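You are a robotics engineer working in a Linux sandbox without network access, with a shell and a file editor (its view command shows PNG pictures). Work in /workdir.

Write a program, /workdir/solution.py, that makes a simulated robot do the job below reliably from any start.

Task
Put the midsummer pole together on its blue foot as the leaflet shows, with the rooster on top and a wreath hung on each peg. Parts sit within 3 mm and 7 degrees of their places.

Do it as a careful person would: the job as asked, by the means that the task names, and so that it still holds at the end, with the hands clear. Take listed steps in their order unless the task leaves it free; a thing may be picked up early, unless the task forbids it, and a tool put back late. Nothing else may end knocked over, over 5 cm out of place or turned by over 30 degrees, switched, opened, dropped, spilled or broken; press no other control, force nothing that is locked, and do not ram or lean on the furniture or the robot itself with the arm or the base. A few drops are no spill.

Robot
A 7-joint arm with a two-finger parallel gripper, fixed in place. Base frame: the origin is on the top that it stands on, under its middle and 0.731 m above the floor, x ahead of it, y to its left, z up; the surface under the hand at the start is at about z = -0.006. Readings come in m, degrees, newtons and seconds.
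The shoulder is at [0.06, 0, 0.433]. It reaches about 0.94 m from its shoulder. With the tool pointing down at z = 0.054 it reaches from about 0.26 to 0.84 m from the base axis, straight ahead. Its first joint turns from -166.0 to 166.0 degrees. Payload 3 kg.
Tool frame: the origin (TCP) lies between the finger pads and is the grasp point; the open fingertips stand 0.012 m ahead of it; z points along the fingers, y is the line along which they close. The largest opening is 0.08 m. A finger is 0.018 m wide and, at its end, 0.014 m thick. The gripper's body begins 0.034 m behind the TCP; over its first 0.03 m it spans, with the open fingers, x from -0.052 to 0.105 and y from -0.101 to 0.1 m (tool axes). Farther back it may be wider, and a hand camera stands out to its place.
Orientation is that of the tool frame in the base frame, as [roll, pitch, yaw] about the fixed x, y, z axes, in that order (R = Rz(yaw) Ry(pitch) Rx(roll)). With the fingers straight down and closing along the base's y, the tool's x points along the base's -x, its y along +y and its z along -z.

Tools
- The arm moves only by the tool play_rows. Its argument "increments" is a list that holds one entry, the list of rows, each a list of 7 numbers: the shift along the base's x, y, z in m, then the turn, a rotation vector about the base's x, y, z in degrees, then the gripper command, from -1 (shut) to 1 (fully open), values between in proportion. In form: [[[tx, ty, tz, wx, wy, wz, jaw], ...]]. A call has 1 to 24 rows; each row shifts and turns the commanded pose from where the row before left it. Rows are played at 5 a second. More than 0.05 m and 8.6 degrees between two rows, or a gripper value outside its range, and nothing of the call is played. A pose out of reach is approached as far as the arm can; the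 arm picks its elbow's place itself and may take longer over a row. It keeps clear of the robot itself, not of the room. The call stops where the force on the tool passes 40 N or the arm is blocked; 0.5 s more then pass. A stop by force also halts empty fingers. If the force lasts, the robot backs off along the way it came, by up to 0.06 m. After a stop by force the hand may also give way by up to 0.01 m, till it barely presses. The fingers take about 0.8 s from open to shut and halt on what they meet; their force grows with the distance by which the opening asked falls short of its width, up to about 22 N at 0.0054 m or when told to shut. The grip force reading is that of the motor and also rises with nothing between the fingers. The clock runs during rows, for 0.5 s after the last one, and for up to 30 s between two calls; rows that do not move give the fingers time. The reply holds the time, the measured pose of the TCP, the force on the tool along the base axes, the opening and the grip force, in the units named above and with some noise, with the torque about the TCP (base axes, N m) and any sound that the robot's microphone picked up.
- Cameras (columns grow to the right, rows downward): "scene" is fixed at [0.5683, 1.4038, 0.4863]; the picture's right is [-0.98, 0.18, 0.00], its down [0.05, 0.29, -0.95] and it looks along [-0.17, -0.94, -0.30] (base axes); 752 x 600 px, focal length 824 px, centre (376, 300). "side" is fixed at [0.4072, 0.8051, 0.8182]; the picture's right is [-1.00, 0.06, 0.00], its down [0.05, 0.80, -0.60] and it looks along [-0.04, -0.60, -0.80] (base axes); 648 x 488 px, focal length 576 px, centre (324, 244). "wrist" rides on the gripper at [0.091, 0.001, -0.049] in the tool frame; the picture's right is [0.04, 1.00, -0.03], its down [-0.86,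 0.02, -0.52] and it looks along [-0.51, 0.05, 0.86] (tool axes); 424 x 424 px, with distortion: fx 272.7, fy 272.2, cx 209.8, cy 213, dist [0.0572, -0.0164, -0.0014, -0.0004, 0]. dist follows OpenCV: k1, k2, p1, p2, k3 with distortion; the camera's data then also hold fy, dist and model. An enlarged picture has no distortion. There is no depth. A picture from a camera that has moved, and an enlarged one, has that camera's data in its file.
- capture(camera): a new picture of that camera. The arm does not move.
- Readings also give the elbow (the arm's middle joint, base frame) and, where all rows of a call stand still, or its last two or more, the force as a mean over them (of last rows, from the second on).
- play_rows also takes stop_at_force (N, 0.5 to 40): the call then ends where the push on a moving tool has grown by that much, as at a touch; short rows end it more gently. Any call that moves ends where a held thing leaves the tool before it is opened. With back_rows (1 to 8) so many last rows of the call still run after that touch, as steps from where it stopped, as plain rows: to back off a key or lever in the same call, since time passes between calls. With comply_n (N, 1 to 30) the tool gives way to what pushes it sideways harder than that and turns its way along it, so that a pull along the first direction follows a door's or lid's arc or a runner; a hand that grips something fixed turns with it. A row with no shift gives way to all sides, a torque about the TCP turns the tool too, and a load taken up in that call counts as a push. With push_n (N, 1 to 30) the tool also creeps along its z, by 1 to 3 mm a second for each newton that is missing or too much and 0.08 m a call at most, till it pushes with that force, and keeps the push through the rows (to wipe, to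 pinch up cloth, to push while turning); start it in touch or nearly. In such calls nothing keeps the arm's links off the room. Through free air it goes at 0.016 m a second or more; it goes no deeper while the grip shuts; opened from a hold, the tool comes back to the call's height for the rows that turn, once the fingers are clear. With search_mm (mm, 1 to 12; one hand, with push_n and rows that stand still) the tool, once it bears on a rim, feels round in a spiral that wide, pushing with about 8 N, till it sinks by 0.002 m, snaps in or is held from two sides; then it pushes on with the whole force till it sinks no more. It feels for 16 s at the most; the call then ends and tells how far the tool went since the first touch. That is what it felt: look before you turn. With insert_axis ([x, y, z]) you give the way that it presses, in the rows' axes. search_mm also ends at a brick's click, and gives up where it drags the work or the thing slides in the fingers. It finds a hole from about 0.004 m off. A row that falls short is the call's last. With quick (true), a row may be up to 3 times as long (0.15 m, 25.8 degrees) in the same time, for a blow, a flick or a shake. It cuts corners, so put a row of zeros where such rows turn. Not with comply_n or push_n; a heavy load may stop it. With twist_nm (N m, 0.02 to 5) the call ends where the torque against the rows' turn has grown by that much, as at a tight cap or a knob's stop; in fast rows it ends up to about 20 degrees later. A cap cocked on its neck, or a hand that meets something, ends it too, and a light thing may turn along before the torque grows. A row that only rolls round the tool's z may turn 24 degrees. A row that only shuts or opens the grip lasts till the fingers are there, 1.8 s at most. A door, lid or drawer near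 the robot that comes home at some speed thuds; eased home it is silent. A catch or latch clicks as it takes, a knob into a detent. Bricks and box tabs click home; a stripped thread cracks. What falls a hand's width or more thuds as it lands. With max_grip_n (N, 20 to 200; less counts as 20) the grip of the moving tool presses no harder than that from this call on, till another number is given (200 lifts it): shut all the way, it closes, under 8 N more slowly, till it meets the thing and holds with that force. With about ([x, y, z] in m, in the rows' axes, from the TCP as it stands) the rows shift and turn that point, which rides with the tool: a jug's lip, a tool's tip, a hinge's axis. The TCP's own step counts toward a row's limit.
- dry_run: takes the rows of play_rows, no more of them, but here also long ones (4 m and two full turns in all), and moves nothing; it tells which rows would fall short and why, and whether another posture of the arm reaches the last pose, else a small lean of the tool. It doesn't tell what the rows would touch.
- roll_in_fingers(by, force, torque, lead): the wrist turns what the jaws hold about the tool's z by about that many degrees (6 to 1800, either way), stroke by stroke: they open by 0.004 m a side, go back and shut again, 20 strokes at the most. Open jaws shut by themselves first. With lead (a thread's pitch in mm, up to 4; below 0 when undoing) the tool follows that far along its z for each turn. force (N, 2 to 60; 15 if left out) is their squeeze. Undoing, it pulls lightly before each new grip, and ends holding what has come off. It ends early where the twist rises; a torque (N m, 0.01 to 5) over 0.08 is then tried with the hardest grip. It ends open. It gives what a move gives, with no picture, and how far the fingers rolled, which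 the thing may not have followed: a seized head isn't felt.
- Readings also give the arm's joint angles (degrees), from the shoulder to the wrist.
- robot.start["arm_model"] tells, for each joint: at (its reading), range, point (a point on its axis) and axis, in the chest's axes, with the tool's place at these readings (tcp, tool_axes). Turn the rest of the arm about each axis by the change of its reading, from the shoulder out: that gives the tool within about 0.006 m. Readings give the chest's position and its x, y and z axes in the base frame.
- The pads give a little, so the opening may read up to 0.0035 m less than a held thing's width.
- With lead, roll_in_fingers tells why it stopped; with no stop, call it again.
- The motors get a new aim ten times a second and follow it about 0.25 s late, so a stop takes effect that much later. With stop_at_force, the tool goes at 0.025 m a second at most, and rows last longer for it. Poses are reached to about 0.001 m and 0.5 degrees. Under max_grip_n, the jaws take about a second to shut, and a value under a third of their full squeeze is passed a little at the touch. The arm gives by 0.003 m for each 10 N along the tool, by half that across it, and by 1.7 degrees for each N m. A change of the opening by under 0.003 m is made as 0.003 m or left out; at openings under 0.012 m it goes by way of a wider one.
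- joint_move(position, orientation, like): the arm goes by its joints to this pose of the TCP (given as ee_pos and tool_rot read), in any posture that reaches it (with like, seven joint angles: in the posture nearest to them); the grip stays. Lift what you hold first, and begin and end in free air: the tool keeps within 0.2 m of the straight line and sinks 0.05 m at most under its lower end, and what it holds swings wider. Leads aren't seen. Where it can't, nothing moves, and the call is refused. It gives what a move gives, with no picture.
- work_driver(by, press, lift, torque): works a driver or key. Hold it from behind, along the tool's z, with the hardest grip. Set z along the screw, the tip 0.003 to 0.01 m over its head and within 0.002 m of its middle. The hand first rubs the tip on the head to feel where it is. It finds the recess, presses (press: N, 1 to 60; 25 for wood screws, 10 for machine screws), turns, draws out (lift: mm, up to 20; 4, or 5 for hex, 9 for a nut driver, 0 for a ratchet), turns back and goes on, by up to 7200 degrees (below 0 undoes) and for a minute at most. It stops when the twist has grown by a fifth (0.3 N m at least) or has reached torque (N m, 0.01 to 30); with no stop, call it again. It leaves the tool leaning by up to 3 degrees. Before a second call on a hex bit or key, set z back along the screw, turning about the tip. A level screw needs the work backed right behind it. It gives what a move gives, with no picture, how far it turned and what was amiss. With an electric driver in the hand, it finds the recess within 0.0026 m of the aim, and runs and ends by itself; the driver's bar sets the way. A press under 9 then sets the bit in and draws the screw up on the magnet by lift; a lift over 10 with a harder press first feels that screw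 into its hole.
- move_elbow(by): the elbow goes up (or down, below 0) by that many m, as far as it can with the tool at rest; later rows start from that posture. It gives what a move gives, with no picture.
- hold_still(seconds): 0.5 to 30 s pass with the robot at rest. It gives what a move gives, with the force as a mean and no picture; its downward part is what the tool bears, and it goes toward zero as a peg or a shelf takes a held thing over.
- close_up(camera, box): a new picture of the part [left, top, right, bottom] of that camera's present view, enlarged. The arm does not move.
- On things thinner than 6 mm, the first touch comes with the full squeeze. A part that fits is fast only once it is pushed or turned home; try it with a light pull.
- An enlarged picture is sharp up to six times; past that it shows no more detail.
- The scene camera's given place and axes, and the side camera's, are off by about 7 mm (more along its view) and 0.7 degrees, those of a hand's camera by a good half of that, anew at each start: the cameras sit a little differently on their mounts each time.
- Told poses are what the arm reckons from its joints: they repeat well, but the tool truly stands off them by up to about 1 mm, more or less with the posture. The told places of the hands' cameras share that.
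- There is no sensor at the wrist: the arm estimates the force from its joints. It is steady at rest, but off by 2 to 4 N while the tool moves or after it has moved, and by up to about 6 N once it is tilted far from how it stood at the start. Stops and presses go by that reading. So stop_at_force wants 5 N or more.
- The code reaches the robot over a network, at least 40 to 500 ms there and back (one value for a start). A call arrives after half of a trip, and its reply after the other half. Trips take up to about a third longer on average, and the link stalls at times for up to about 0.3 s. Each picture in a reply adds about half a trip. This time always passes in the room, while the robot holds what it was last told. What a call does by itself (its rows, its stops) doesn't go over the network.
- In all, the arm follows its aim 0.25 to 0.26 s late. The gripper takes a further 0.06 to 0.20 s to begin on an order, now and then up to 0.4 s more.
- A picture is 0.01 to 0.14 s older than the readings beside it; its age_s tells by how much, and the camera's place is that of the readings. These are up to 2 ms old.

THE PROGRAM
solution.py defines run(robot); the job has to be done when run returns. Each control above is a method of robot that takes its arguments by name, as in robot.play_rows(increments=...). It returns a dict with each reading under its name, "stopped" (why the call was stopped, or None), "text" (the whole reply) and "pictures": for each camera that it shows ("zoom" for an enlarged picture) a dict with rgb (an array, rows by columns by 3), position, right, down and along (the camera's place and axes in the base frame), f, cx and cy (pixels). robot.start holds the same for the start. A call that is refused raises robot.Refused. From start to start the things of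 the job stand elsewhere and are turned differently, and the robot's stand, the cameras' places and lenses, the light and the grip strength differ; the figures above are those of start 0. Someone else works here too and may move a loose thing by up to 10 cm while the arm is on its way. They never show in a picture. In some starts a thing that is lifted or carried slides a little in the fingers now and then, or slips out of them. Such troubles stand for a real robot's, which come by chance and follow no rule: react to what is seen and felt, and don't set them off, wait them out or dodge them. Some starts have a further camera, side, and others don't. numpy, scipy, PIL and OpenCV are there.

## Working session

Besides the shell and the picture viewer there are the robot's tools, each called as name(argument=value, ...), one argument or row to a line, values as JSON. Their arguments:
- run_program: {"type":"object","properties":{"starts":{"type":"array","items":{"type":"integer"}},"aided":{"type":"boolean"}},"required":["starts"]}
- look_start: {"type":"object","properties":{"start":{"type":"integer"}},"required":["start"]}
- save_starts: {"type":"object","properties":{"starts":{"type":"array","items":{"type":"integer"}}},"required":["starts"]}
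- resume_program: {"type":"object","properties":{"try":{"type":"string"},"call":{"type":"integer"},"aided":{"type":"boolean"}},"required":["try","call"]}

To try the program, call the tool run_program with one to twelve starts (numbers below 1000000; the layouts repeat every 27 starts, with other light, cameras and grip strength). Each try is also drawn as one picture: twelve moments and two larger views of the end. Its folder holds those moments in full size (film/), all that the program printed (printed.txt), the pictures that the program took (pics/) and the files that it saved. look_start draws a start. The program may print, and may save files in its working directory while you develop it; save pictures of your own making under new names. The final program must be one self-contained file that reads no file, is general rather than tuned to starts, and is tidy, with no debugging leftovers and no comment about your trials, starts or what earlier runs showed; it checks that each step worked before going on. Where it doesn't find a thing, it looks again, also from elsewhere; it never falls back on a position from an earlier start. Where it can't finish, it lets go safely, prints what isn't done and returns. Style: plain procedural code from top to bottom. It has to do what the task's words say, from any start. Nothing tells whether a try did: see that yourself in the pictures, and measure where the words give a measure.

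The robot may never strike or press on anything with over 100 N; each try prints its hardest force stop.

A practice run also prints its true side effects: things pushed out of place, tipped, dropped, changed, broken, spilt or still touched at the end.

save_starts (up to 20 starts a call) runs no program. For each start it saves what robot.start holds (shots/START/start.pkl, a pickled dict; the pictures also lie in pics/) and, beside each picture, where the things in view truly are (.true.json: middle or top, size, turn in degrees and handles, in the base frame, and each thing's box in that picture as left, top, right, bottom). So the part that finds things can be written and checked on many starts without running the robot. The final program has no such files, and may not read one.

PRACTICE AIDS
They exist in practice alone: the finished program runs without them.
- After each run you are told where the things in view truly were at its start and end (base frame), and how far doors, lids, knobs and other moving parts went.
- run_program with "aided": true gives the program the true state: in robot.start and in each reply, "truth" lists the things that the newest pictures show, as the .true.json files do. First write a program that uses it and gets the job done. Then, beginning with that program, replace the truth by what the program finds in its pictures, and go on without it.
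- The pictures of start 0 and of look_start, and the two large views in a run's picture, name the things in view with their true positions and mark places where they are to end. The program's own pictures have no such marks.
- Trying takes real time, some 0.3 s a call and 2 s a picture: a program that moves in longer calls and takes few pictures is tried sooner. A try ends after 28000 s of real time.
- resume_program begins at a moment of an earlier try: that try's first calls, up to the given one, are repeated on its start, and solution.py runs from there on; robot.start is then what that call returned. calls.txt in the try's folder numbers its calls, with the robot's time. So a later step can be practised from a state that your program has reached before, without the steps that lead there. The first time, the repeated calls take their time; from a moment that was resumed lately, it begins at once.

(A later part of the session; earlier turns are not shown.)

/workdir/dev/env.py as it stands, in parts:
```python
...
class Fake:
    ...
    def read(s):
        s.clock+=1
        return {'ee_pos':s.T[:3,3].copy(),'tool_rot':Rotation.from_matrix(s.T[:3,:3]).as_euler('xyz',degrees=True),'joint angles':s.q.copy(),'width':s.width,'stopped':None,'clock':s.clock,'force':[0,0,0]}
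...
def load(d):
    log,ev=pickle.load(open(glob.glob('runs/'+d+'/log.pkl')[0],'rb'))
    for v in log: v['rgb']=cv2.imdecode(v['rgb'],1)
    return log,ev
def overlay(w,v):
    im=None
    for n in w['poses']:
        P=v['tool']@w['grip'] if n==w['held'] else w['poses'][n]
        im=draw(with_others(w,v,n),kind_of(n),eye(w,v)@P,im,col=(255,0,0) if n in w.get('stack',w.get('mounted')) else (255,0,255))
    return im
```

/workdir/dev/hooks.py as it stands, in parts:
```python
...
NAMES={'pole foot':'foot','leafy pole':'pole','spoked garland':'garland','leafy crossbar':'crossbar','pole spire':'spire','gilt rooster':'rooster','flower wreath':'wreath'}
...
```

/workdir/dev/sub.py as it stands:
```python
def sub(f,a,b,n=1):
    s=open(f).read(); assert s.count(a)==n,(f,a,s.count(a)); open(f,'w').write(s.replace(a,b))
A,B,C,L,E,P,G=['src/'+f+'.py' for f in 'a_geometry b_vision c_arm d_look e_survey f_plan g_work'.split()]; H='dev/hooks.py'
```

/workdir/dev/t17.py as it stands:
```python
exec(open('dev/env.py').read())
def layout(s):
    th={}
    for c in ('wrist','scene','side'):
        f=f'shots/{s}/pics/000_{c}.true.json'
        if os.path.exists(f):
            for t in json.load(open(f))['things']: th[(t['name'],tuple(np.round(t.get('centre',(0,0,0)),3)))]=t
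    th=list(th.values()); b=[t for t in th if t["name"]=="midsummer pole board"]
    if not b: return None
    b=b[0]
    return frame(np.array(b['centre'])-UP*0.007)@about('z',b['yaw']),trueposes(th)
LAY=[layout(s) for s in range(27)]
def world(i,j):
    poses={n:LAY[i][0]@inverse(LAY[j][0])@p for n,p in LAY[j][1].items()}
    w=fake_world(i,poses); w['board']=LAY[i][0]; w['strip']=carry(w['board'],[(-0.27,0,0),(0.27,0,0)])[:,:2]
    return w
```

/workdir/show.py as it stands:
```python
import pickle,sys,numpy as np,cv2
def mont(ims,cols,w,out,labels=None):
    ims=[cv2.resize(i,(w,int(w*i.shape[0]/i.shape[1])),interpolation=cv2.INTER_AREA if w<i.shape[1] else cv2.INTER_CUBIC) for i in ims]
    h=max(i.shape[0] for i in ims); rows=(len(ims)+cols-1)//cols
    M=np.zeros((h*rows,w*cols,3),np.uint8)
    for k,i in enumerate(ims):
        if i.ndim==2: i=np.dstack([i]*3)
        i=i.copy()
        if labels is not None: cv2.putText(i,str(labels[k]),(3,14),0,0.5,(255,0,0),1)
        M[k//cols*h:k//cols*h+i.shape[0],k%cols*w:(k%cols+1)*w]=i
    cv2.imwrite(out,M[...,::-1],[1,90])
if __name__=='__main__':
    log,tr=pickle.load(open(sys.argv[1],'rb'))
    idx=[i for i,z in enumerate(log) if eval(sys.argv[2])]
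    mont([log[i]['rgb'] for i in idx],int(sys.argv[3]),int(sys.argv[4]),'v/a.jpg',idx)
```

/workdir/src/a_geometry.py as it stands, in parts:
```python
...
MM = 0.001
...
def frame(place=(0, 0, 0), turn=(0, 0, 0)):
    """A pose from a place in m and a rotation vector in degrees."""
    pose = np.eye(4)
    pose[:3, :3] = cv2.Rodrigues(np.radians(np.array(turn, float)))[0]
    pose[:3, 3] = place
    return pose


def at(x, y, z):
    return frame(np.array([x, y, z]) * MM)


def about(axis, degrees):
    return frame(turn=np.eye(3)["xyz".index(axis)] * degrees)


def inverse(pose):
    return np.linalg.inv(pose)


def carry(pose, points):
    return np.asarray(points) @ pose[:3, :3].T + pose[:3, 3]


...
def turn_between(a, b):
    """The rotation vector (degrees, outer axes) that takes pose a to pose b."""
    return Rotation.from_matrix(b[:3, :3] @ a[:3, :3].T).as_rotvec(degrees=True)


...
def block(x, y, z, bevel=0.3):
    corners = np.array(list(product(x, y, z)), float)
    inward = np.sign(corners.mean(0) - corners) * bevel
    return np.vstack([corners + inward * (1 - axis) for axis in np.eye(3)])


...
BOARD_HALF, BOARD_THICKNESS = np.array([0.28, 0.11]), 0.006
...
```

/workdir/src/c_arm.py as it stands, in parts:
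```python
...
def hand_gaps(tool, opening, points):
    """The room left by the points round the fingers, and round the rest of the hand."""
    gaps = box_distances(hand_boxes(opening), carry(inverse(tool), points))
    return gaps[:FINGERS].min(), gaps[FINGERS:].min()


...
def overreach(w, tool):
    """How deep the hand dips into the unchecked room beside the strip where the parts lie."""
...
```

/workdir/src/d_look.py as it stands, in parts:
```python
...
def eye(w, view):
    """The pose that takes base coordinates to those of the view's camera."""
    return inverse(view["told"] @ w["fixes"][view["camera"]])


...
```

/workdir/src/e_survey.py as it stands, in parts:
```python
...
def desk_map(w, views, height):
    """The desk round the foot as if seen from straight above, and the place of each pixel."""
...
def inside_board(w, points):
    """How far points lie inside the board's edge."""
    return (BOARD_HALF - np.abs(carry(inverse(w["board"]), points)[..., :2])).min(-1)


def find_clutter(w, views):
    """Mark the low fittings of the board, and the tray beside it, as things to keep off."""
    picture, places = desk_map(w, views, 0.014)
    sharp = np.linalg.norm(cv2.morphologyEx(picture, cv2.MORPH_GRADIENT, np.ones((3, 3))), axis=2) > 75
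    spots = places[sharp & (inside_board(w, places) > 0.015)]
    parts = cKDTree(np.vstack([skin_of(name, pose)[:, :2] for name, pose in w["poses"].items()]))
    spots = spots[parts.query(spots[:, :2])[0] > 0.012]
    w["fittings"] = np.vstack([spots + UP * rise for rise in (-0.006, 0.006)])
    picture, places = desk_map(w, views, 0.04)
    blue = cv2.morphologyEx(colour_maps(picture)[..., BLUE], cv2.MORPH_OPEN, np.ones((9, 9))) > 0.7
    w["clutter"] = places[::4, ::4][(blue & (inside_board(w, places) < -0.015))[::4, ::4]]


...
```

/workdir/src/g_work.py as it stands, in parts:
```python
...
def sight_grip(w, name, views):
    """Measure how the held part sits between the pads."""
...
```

View /workdir/runs/021_start21/film.png

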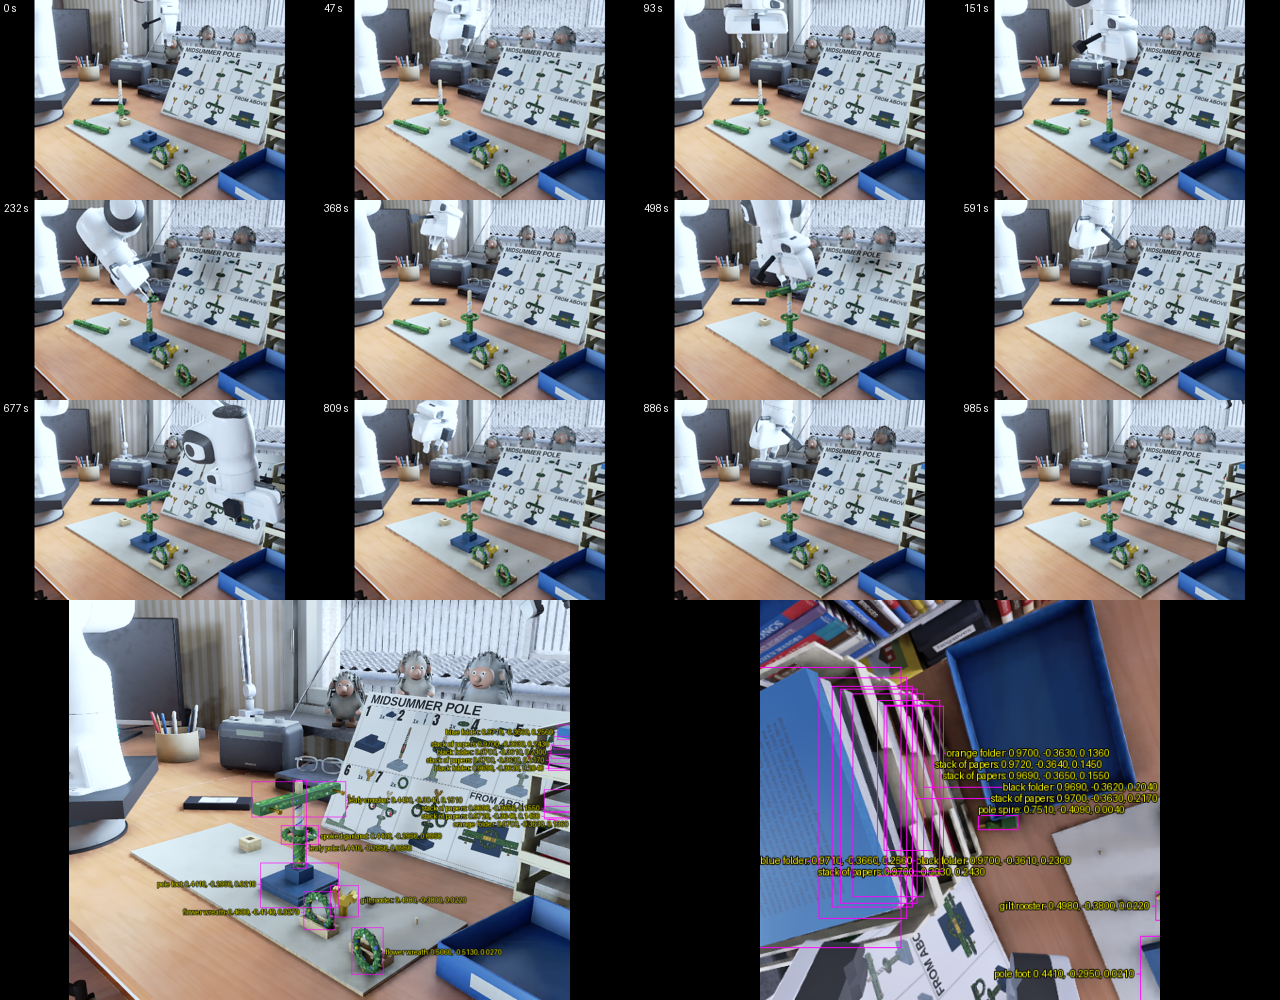

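```bash
cd /workdir && sed -n 35,59p runs/021_start24/out.txt | cut -c1-200; tail -5 runs/021_start26/out.txt | cut -c1-250; cat /tmp/a.out /tmp/b.out | wc -l; cat /tmp/a.out /tmp/b.out | grep -E "inf|[a-z] [3-9][0-9] "
```

```text
[413] locate spire [ 0.2  0.1 -0.8] [-0.  -0.   0.5] [0.85 0.86] cpu 1
[413]   plan 0.1 h217 t0 h306 t0 [ 0.  0. 40.] cpu 0
[436]   picked, width 11.9 [ 0.2 -0.1  0.2] [0.  0.  1.7]
[443]   e38 grip [-0.6 0.4 -0.9] [ 0. -0.6 -1.4] 1 [0.7  0.73]  st[ 0.4 -0.2 0.4 0.1 -0.1 0.1 0.  0. -0.9 -0.6][0.74 0.75] at [-17.9 30.8 38.3]
[449]   e40 grip [0. 0. 0.1] [ 0.  0.5 -3.4] 1 [0.71 0.75]  st[ 0.  0.2 0.9 0.3 -0.1 0.2 0.1 0.5 -0.1 0.3][0.76 0.76] at [ 0.5 -0.4 22.5]
     stop 453.6 stopped in row 1 [-1.5, 0.6, 2.3] [-0.4 -1.3 15.4]
[455]   e42 grip [ 0.1 -0.1 0.2] [0.1 0.4 2.9] 1 [0.76 0.79]  st[ 0.1 0.1 0.8 0.1 -0.2 0.1 0.4 0.3 0.  0. ][0.77 0.74] at [ 0.6 0. 17.9]
     stop 464.6 stopped in row 8 [-2.0, -0.5, 3.4] [ 0.1 -1.3 1. ]
[479]   e43 inspect spire err [ 0.3  0.6 -0.8] [-0.4 -0.2  0. ] ga[0.72 0.7 ]0.7/1 cr[0.71 0.68]0.3/1 sp[0.81 0.81]0.5/5
      true: sp[  0  -1 157]84
Trying again: the spire did not sit well.
[496]   e45 grip [-0.6 0.1 -0.8] [-0.1 0.3 -2.3] 1 [0.77 0.79]  st[ 0.1 0.1 0.1 -0.1 0.1 0.2 0.6 -0.1 0.2 -0.9][0.78 0.75] at [-16.9 31.3 38.8]
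[501]   e47 grip [ 0.  0.1 -0.7] [-0.1 -0.7 -4.9] 1 [0.67 0.68]  st[-0.6 0.3 1.3 0.1 0.1 0.4 0.6 0.4 0.  1.3][0.8  0.77] at [-0.1 -0.5 22.9]
[501]   e49 grip [0. 0. 0.] [ 0. -0.1 0. ] 1 [0.67 0.68]  st[-0.6 0.3 1.3 0.1 0.1 0.4 0.5 0.4 0.  0. ][0.77 0.77] at [-0.1 -0.5 22.9]
     stop 512.9 stopped in row 9 [-0.4, 1.1, 3.5] [ 0.4 -0.3 0.3]
[527]   e50 inspect spire err [-0.4  0.6 -0.6] [-0.2 -0.1  1.5] ga[0.72 0.68]0.6/2 cr[0.71 0.68]0.5/1 sp[0.8  0.83]0.1/6
      true: sp[  0  -1 157]82
Trying again: the spire did not sit well.
[544]   e52 grip [-1.2 -0.1 4.9] [ 0.  0.3 -1.8] 31 [0.76 0.8 ]  st[ 0.1 0.1 -0.3 -0.2 0.2 0.4 0.6 0.  0. -1.6][0.8 0.8] at [-13.1 33.2 32.7]
[544]   e54 grip [-0.1 0.  0.1] [0. 0.1 0. ] 31 [0.75 0.81]  st[ 0.  0.1 -0.3 -0.2 0.2 0.5 0.6 0.  0. -0.2][0.83 0.79] at [-13.1 33.2 32.7]
[553]   e56 grip [ 0.7 0.1 -0.7] [ 0. -0.4 -3.4] 31 [0.72 0.8 ]  st[-0.7 0.4 1.1 0.1 0.1 0.5 0.6 0.4 0.1 1.7][0.8  0.75] at [-0.1 -1.4 22.1]
[559]   e58 grip [ 0.  0.2 -0.6] [-0.2 0.2 -2. ] 31 [0.62 0.78]  st[-0.7 0.5 1.4 0.1 0.1 0.5 0.5 0.3 -0.2 0.4][0.78 0.78] at [-0.1 0. 22.6]
     stop 572.6 stopped in row 1 [-0.5, 0.4, 2.6] [ 0.9 -0.4 -0.1]
[587]   e59 inspect spire err [-0.1 -0.3 -0.4] [-0.2 -0.   1.3] ga[0.73 0.67]0.5/2 cr[0.73 0.67]0.7/1 sp[0.81 0.83]0.2/6
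      true: sp[  0   0 157]82
[647]   e63 grip [-0.5 0.5 -0.8] [0.5 0.4 1.3] 1 [0.76 0.75]  st[-0.2 0.5 0. -0.3 0.1 0.3 -0.8 0. -0.7 0.5][0.86 0.83] at [ 0.6 -37.9  7.1]
[652]   e65 grip [-0.1 0.  0.6] [ 0.1 -0.2 0. ] 1 [0.75 0.75]  st[-0.2 0.5 -0.2 -0.2 0.1 0.2 -0.5 0.2 0.2 -0.2][0.87 0.82] at [ -0.1 -24.  7.9]
[677]   e66 inspect second wreath err [0.3 1.  1.1] [ 0.9 -0.5 -0.9] ga[0.75 0.66]1.0/1 cr[0.77 0.74]0.5/0 sp[0.  0.7]0.4/2 ro[0.63 0.44]0.8/1 fi[0.   0.77]1.6/1 se[0.82 0.72]1.0/0
      true: po[ 1 -1 11]90 ga[ 0  0 87]179 cr[  0  -2 141]0 sp[  0  -1 156]90 ro[ -1  -3 207]0 fi[ 63 -21 134]1 se[-64 -20 134]0
The midsummer pole is put together.
44
4 18 25 pol 1 gar inf cro 6 spi 0 roo 5 fir 9 sec 8 cpu 30
6 11 14 pol 0 gar inf cro 8 spi 0 roo 7 fir 8 sec 8 cpu 44
8 18 8 pol 1 gar inf cro 4 spi 0 roo 1 fir 4 sec 10 cpu 36
9 11 24 pol 0 gar inf cro 9 spi 1 roo 1 fir 5 sec 9 cpu 35
18 24 9 pol 0 gar 13 cro 2 spi 0 roo inf fir 8 sec 6 cpu 42
74 5 24 pol 1 gar inf cro 7 spi 0 roo 0 fir 8 sec 9 cpu 39
82 18 26 pol 0 gar inf cro 4 spi 0 roo 7 fir 9 sec 4 cpu 42
```

```bash
cd /workdir && cat dev/t16.py; cat > dev/t13.py <<'EOF'
exec(open('dev/env.py').read())
log,ev=load('021_start24')
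ims=[]
for i in (42,49):
    fn,w,a,tr=ev[i]; print(fn,a)
    vs=[log[k] for k in a[1]]
    sight_grip(w,'spire',vs)
    for v in vs: ims.append(cv2.resize(overlay(w,v),(700,700)))
cv2.imwrite('v/a.jpg',np.hstack(ims)[...,::-1] if len(ims)<3 else np.vstack([np.hstack(ims[:2]),np.hstack(ims[2:])])[...,::-1])
EOF
python3 - < dev/t13.py
```

```text
# replay sightings
exec(open('dev/env.py').read())
_fo=fit_outline; FO=[]
def fit_outline(*a):
    r=_fo(*a); FO.append(r); return r
def r1(v): return str(np.round(v,1)+0).replace('  ',' ')
for d,names in DD:
    log,ev=load(d); cur=None
    for i,(fn,w,a,tr) in enumerate(ev):
        if fn=='refit': base=w; cur=None
        if fn not in('sight_seat','sight_stack') or a[0] not in names: continue
        if cur is None: cur=w; cur['inspected']=dict(base['poses'])
        views=[dict(log[j]) for j in (a[1].values() if isinstance(a[1],dict) else a[1])]
        def joint_views(*a): return views
        g0=cur['grip']; FO.clear(); t=time.time()
        try: sight(cur,a[0])
        except Trouble as e: print(e)
        g1=cur['grip']; st=[r for r in FO if len(r[0])==12][-1]; gs=[r for r in FO if len(r[0])==7]
        print(d[9:],i,a[0][:3],r1(st[0]),st[1].reshape(-1,len(views)).max(0),'grip',r1((g1-g0)[:3,3]*1000),r1(turn_between(g0,g1)),len(gs),gs[0][1],max((g[1] for g in gs),key=np.mean),'%.0fs'%(time.time()-t))
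sight_grip ['spire', [80, 81]]
sight_grip ['spire', [88, 89]]
```

View /workdir/v/a.jpg

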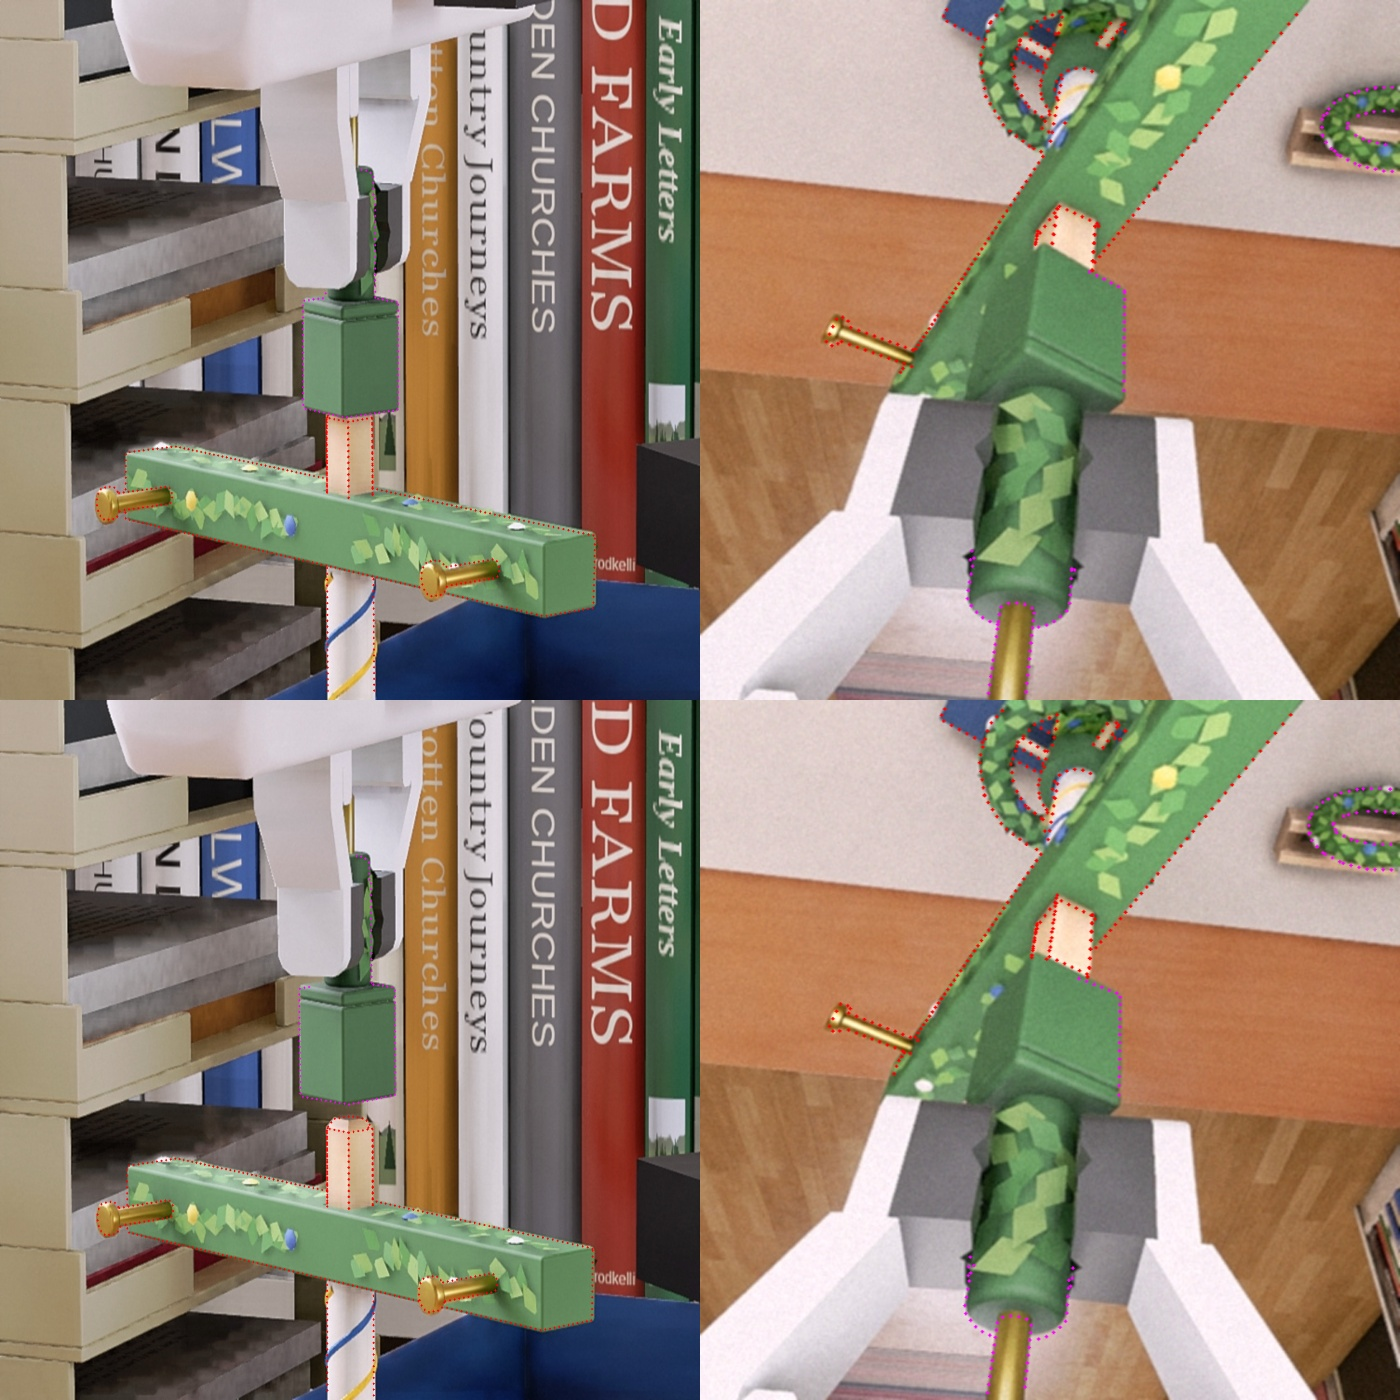

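```bash
cd /workdir && for d in runs/018* runs/019* runs/02*; do grep -A4 "locate spire" $d/out.txt | grep picked | sed 's/.*width//' | tr '\n' '|' | tr -s ' '; done; echo; for p in pole garland crossbar spire rooster first; do echo -n "$p: "; grep -h "locate $p" runs/018*/out.txt runs/019*/out.txt runs/02*/out.txt | sed 's/.*\[\(0\.[0-9]* *0\.[0-9 ]*\)\] cpu.*/\1/' | awk '{m=($1<$2)?$1:$2; print m}' | sort -n | head -12 | tr '\n' ' '; echo; done
cat > dev/t13.py <<'EOF'
exec(open('dev/t17.py').read())
for s in range(27):
    if not LAY[s]: continue
    th={}
    for c in ('wrist','scene','side'):
        f=f'shots/{s}/pics/000_{c}.true.json'
        if os.path.exists(f):
            for t in json.load(open(f))['things']: th[t['name']]=t
    o=[]
    for n,t in th.items():
        if n in NAMES or 'board' in n or 'centre' not in t: continue
        p=carry(inverse(LAY[s][0]),t['centre'])*1000
        if ('leaflet' in n or 'folder' in n or np.hypot(max(abs(p[0])-270,0),p[1])<330) and not any('folder' in q and 'folder' in n for q in o): o.append('%s(%d,%d,%d)'%(n.split()[-1],*p))
    print(s,' '.join(o))
log,ev=load('021_start21'); w=ev[-1][1]
print(carry(inverse(w['board']),[(0.751,-0.409,0),(0.697,-0.403,0),(0.97,-0.363,0)])*1000)
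EOF
python3 - < dev/t13.py
```

```text
 11.9 [-0.1 -0.1 1.1] [-0. -0. 0.3]| 11.9 [ 0.1 -0.9 1.5] [-0.3 0.1 -3.4]| 11.9 [ 1.4 -0.5 0.5] [-0.1 0. 0.6]| 11.9 [ 0.5 0.1 -0.9] [-0.2 0.2 -1.2]| 11.2 [ 1. 0.8 -0.7] [-0.1 -0.1 0.2]| 11.9 [-0.8 0.3 -0.6] [ 0.1 -0.1 0.8]| 11.8 [ 0.3 -0.2 0.4] [ 0.3 0.2 -1.1]| 11.8 [0.1 0.3 0.7] [-0.1 -0.2 -1.4]| 11.8 [-0. 1. 1.3] [ 0.1 0.1 -1.1]| 11.9 [0.8 0.4 0.6] [-0. 0.1 -1. ]| 11.8 [-0.1 -0.4 0.6] [-0.1 0.3 1.6]| 11.9 [-0.5 0.9 2.2] [-0.2 0.2 -1.3]| 11.7 [1. 0.7 1.3] [-0.4 0.6 1.5]| 11.7 [-0.8 -0.7 2.8] [-0.2 -0.1 1.5]| 11.9 [-0.8 -1.7 0.4] [-0. 0. 1.1]| 11.0 [ 1.4 -1.6 2.6] [ 0. 0.1 -0. ]| 11.7 [-0.4 -0.2 2.1] [ 0. -0. 1.5]| 11.8 [-1.9 0.6 1.1] [-0.1 -0. 0.7]| 12.0 [-0.3 -0.7 1.1] [-0. -0.3 0.2]| 11.9 [ 0.2 -0.1 0.2] [0. 0. 1.7]| 12.0 [-1.3 1. 1.9] [-0.1 0.1 0.7]| 12.0 [-0.9 0.6 0.7] [-0. 0.1 -1.1]|
pole: 0.68 0.69 0.69 0.71 0.72 0.72 0.73 0.75 0.75 0.77 0.77 0.78 
garland: 0.59 0.63 0.64 0.64 0.65 0.65 0.66 0.66 0.66 0.66 0.67 0.67 
crossbar: 0.6 0.62 0.62 0.66 0.67 0.68 0.69 0.69 0.69 0.7 0.7 0.71 
spire: 0.43 0.5 0.51 0.51 0.52 0.52 0.52 0.75 0.77 0.77 0.77 0.77 
rooster: 0.53 0.54 0.55 0.55 0.56 0.57 0.58 0.58 0.59 0.59 0.59 0.59 
first: 0.64 0.64 0.65 0.67 0.68 0.68 0.68 0.69 0.69 0.7 0.7 0.7 
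0 leaflet(79,328,126) folder(474,353,255)
1 
2 
4 leaflet(46,322,127)
5 
6 diary(-306,278,2)
7 leaflet(48,349,127) diary(-323,257,2)
8 leaflet(74,320,127) diary(-265,216,2) folder(434,386,229)
9 
11 
12 leaflet(43,324,127)
14 leaflet(59,342,127)
15 
16 diary(-285,212,2) leaflet(70,360,127)
17 leaflet(44,325,127) diary(-369,275,2)
18 
19 leaflet(60,315,127)
22 
23 leaflet(89,337,126)
24 leaflet(57,331,127)
25 leaflet(64,313,126)
26 
[[-324.6  -185.51   -2.57]
 [-286.63 -146.65   -2.57]
 [-423.18 -386.4    -2.57]]
```

```bash
cd /workdir && cat > dev/t13.py <<'EOF'
exec(open('dev/t17.py').read())
for c in ('scene',):
    for t in json.load(open(f'shots/25/pics/000_{c}.true.json'))['things']:
        if 'leaflet' in t['name']: print(t); L=frame(t['centre'])@about('z',t['yaw']); size=np.array(t['size'])
log,ev=load('021_start25'); w=ev[-1][1]
g=np.array([(x,u*size[1],u*size[2]) for x in np.linspace(-.5,.5,40)*size[0] for u in np.linspace(-.5,.5,40)]); P=carry(L,g)
last=None
for v in log:
    if v['camera']=='wrist':
        gap=min(hand_gaps(v['tool'],0.04,P)); o=overreach(w,v['tool'])
        if gap<0.06 or o>0.03: print(round(v['clock']),v['tag'],'gap %.0f over %.0f'%(gap*1000,o*1000))
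EOF
python3 - < dev/t13.py; grep plan runs/021_start25/out.txt
```

```text
{'name': 'midsummer pole leaflet', 'centre': [0.656, -0.05, 0.125], 'size': [0.42, 0.193, 0.265], 'yaw': -55.0, 'tilt': 0, 'foot_top_z': [-0.007, 0.258], 'box': [426, 149, 752, 459]}
328 pick:crossbar/look_again:crossbar gap 100 over 32
333 pick:crossbar/look_again:crossbar gap 100 over 56
598 line_up:first wreath gap 100 over 144
611 line_up:first wreath gap 100 over 155
619 line_up:first wreath gap 100 over 154
670 line_up:first wreath gap 100 over 180
682 line_up:first wreath gap 100 over 149
727 line_up:first wreath gap 100 over 160
736 line_up:first wreath gap 100 over 145
743 line_up:first wreath gap 100 over 143
816 line_up:second wreath gap 36 over 121
822 line_up:second wreath gap 39 over 117
[106]   plan 0.5 h238 t15 h53 t15 [  1.04   0.   146.86] cpu 0
[187]   plan 14.1 h94 t45 h54 t45 [-2.47  0.   15.46] cpu 1
[321]   plan 5.7 h7 t-15 h236 t-15 [-22.2    0.    18.21] cpu 1
[413]   plan 0.2 h320 t0 h233 t0 [-0.  0. 40.] cpu 0
[487]   plan 7.7 h94 t30 h230 t30 [14.25 -0.   39.36] cpu 1
[568]   plan 7.1 h350 t1 h248 t-45 [-27.35  15.22   0.  ] cpu 3
[782]   plan 8.3 h359 t-2 h231 t58 [21.35  9.72 -0.  ] cpu 3
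```

View /workdir/runs/021_start25/film.png

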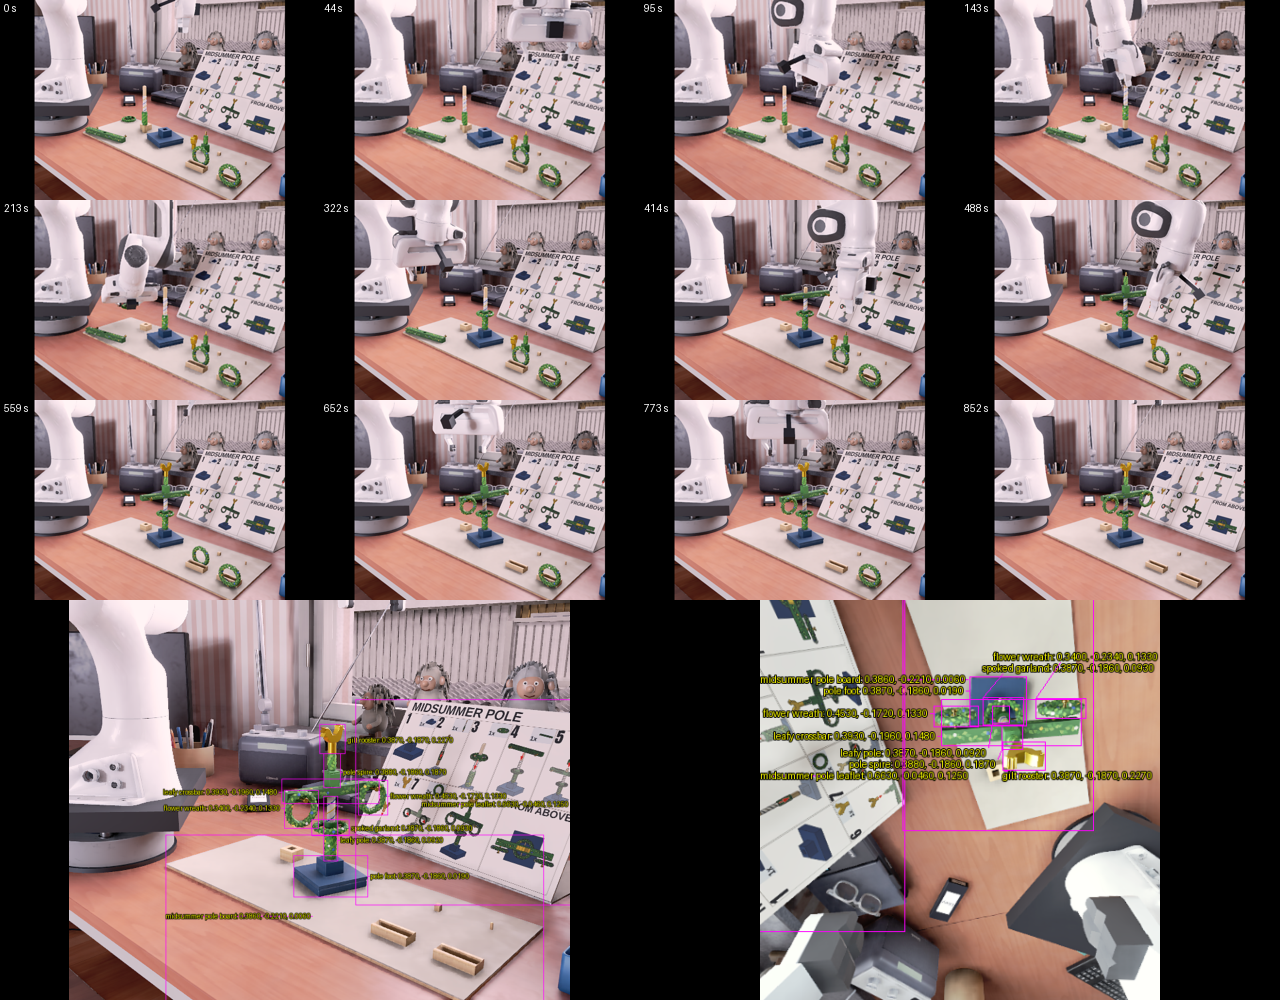

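```bash
cd /workdir && pkill -f "python3 -$"; cat /tmp/a.out /tmp/b.out | wc -l; cat /tmp/a.out /tmp/b.out | grep -E "inf|[a-t] [3-9][0-9] " | grep -v "gar inf"; cat > dev/t13.py <<'EOF'
exec(open('dev/env.py').read())
ims=[]
for d in ['021_start25','021_start17','021_start24','020_start16','019_start8','018_start2']:
    log,ev=load(d); fn,w,a,tr=[e for e in ev if e[0]=='recognise'][0]
    views=[log[i] for i in a[0]]
    pic,pl=desk_map(w,views,0.08)
    ims.append(pic.astype(np.uint8))
cv2.imwrite('v/a.jpg',np.vstack([np.hstack(ims[:3]),np.hstack(ims[3:])])[...,::-1])
EOF
python3 - < dev/t13.py
```

```text
48
18 24 9 pol 0 gar 13 cro 2 spi 0 roo inf fir 8 sec 6 cpu 42
```

View /workdir/v/a.jpg

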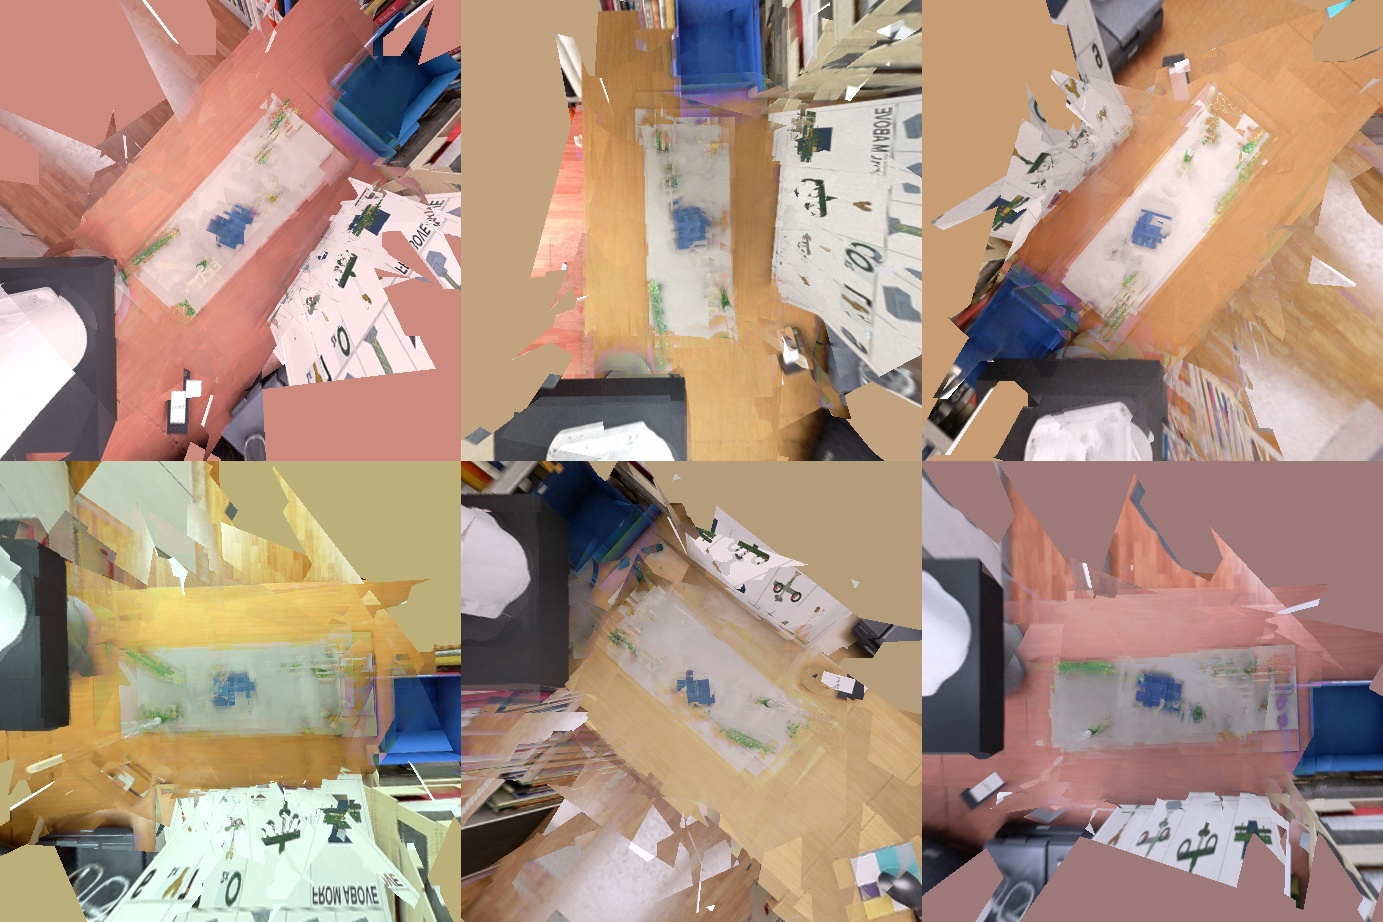

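```bash
cd /workdir && python3 - <<'EOF'
exec(open('dev/sub.py').read())
sub(E,'''def find_clutter(w, views):
    """Mark the low fittings of the board, and the tray beside it, as things to keep off."""
''','''def find_leaflet(w, views):
    """Points on the leaflet, which leans back from the brightest long edge beside the board."""
    picture, places = desk_map(w, views, -BOARD_THICKNESS)
    whiteness = cv2.GaussianBlur(picture.min(2), (0, 0), 3)
    band = np.array(list(product(range(-200, 201, 20), (-30, -10, 10, 30), [0]))) * MM

    def contrast(pose):
        column, row = np.clip((carry(pose, band) - places[0, 0])[:, :2] / 0.002, 0, len(picture) - 1).astype(int).T
        return whiteness[row, column] @ np.sign(band[:, 1])

    edge = max((w["board"] @ about("z", side) @ at(x, y, 0) @ about("z", angle) for side, x, y, angle
                in product((0, 180), range(-140, 141, 20), range(160, 341, 10), range(-15, 16, 3))), key=contrast)
    return carry(edge, [(x, z / 2, z) for x in np.linspace(-0.22, 0.22, 23) for z in np.linspace(0, 0.27, 16)])


def find_clutter(w, views):
    """Mark the low fittings of the board, and the tray and the leaflet beside it, as things to keep off."""
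''')
sub(E,'''    w["clutter"] = places[::4, ::4][(blue & (inside_board(w, places) < -0.015))[::4, ::4]]
''','''    tray = places[::4, ::4][(blue & (inside_board(w, places) < -0.015))[::4, ::4]]
    w["clutter"] = np.vstack([tray, find_leaflet(w, views)])
''')
EOF
cat > dev/t13.py <<'EOF'
exec(open('dev/env.py').read())
import re
for d in sorted(glob.glob('runs/01[89]*')+glob.glob('runs/02*')):
    s=int(d.split('start')[1]); log,ev=load(d[5:]); L=None
    for s2 in (s,s+27):
      for c in ('scene','side','wrist'):
        f=f'shots/{s2}/pics/000_{c}.true.json'
        if os.path.exists(f) and s2==s:
            for t in json.load(open(f))['things']:
                if 'leaflet' in t['name']: L=frame(t['centre'])@about('z',t['yaw'])
    for fn,w,a,tr in [e for e in ev if e[0]=='recognise'][:2]:
        t=time.time(); P=find_leaflet(w,[log[i] for i in a[0]])[[0,-16]]
        print(s,len(a[0]),(carry(inverse(w['board']),P)[:,:2]*1000).round().ravel(),(carry(inverse(L),P)[:,:2]*1000).round().ravel() if L is not None else '','%.1f'%(time.time()-t))
EOF
python3 - < dev/t13.py
```

```text
1 11 [ 100. -282. -340. -258.]  1.1
11 11 [-115.  194.  315.  286.]  0.9
2 11 [ 160. -268. -280. -292.]  0.9
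6 11 [  99. -227. -339. -273.]  1.2
10 11 [ 180. -292. -260. -268.] [-217.  -65.  223.  -88.] 1.3
12 11 [ 120. -228. -320. -252.] [-172.  -92.  268.  -77.] 1.4
13 11 [ 139. -253. -299. -207.] [-194.  -81.  245.  -97.] 1.3
14 11 [ 140. -262. -300. -238.] [-197.  -89.  243.  -97.] 0.8
7 11 [ 160. -248. -280. -272.] [-210.  -90.  230.  -90.] 1.3
8 11 [ 119. -253. -319. -207.] [-184.  -84.  255.  -92.] 1.4
8 6 [ 119. -253. -319. -207.] [-184.  -84.  256.  -92.] 0.7
15 11 [ 117. -226. -317. -294.]  0.6
15 6 [ 135. -204. -295. -296.]  0.5
16 11 [ 120. -258. -320. -282.] [-197.  -94.  243.  -94.] 1.0
17 11 [ 159. -217. -279. -263.] [-215.  -89.  225.  -89.] 0.9
17 6 [ 139. -217. -299. -263.] [-192.  -88.  248.  -88.] 0.5
18 11 [-140.  228.  300.  252.]  1.0
19 11 [ 177. -264. -257. -196.] [-231.  -89.  209.  -89.] 1.1
20 11 [ 180. -218. -260. -242.] [-206.  -83.  234.  -91.] 1.1
17 11 [ 159. -217. -279. -263.] [-215.  -89.  225.  -89.] 1.3
19 11 [ 177. -264. -257. -196.] [-231.  -89.  209.  -89.] 1.4
21 11 [ 140. -238. -300. -262.] [-207.  -95.  233.  -95.] 1.1
21 6 [ 300. -352. -140. -328.] [ 107. -105.  547. -105.] 0.8
22 11 [ 140. -250. -300. -250.]  1.2
22 6 [ 140. -228. -300. -252.]  0.9
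23 11 [ 100. -250. -340. -250.] [-196.  -86.  244.  -86.] 1.3
23 6 [ 120. -240. -320. -240.] [-216.  -95.  224.  -95.] 1.1
24 11 [-139.  217.  299.  263.] [-211.  -96.  229.  -88.] 1.1
24 6 [-79. 227. 359. 273.] [-147.  -90.  293.  -90.] 0.9
25 11 [ 177. -264. -257. -196.] [-229.  -83.  211.  -91.] 1.3
26 11 [ 139. -227. -299. -273.]  1.2
```

```bash
cd /workdir && cat > dev/t13.py <<'EOF'
exec(open('dev/env.py').read())
log,ev=load('021_start21'); ims=[]
for fn,w,a,tr in [e for e in ev if e[0]=='recognise'][:3]:
    print(w['board'][:2,3]*1000,turn_between(np.eye(4),w['board']))
    pic,pl=desk_map(w,[log[i] for i in a[0]],-0.006); pic=pic.astype(np.uint8).copy()
    for p in np.vstack([find_leaflet(w,[log[i] for i in a[0]])[::16],carry(w['board'],block((-280,280),(-110,110),(0,1))*MM)]): cv2.circle(pic,tuple(((p-pl[0,0])[:2]/0.002).astype(int)),2,(255,0,0),-1)
    ims.append(pic)
cv2.imwrite('v/a.jpg',np.hstack(ims)[...,::-1])
EOF
python3 - < dev/t13.py
```

```text
[ 408.06 -264.88] [  0.   0. 128.]
[ 663.74 -711.54] [  0.   0. 134.]
[ 403.77 -266.86] [  0.   0. 128.]
```

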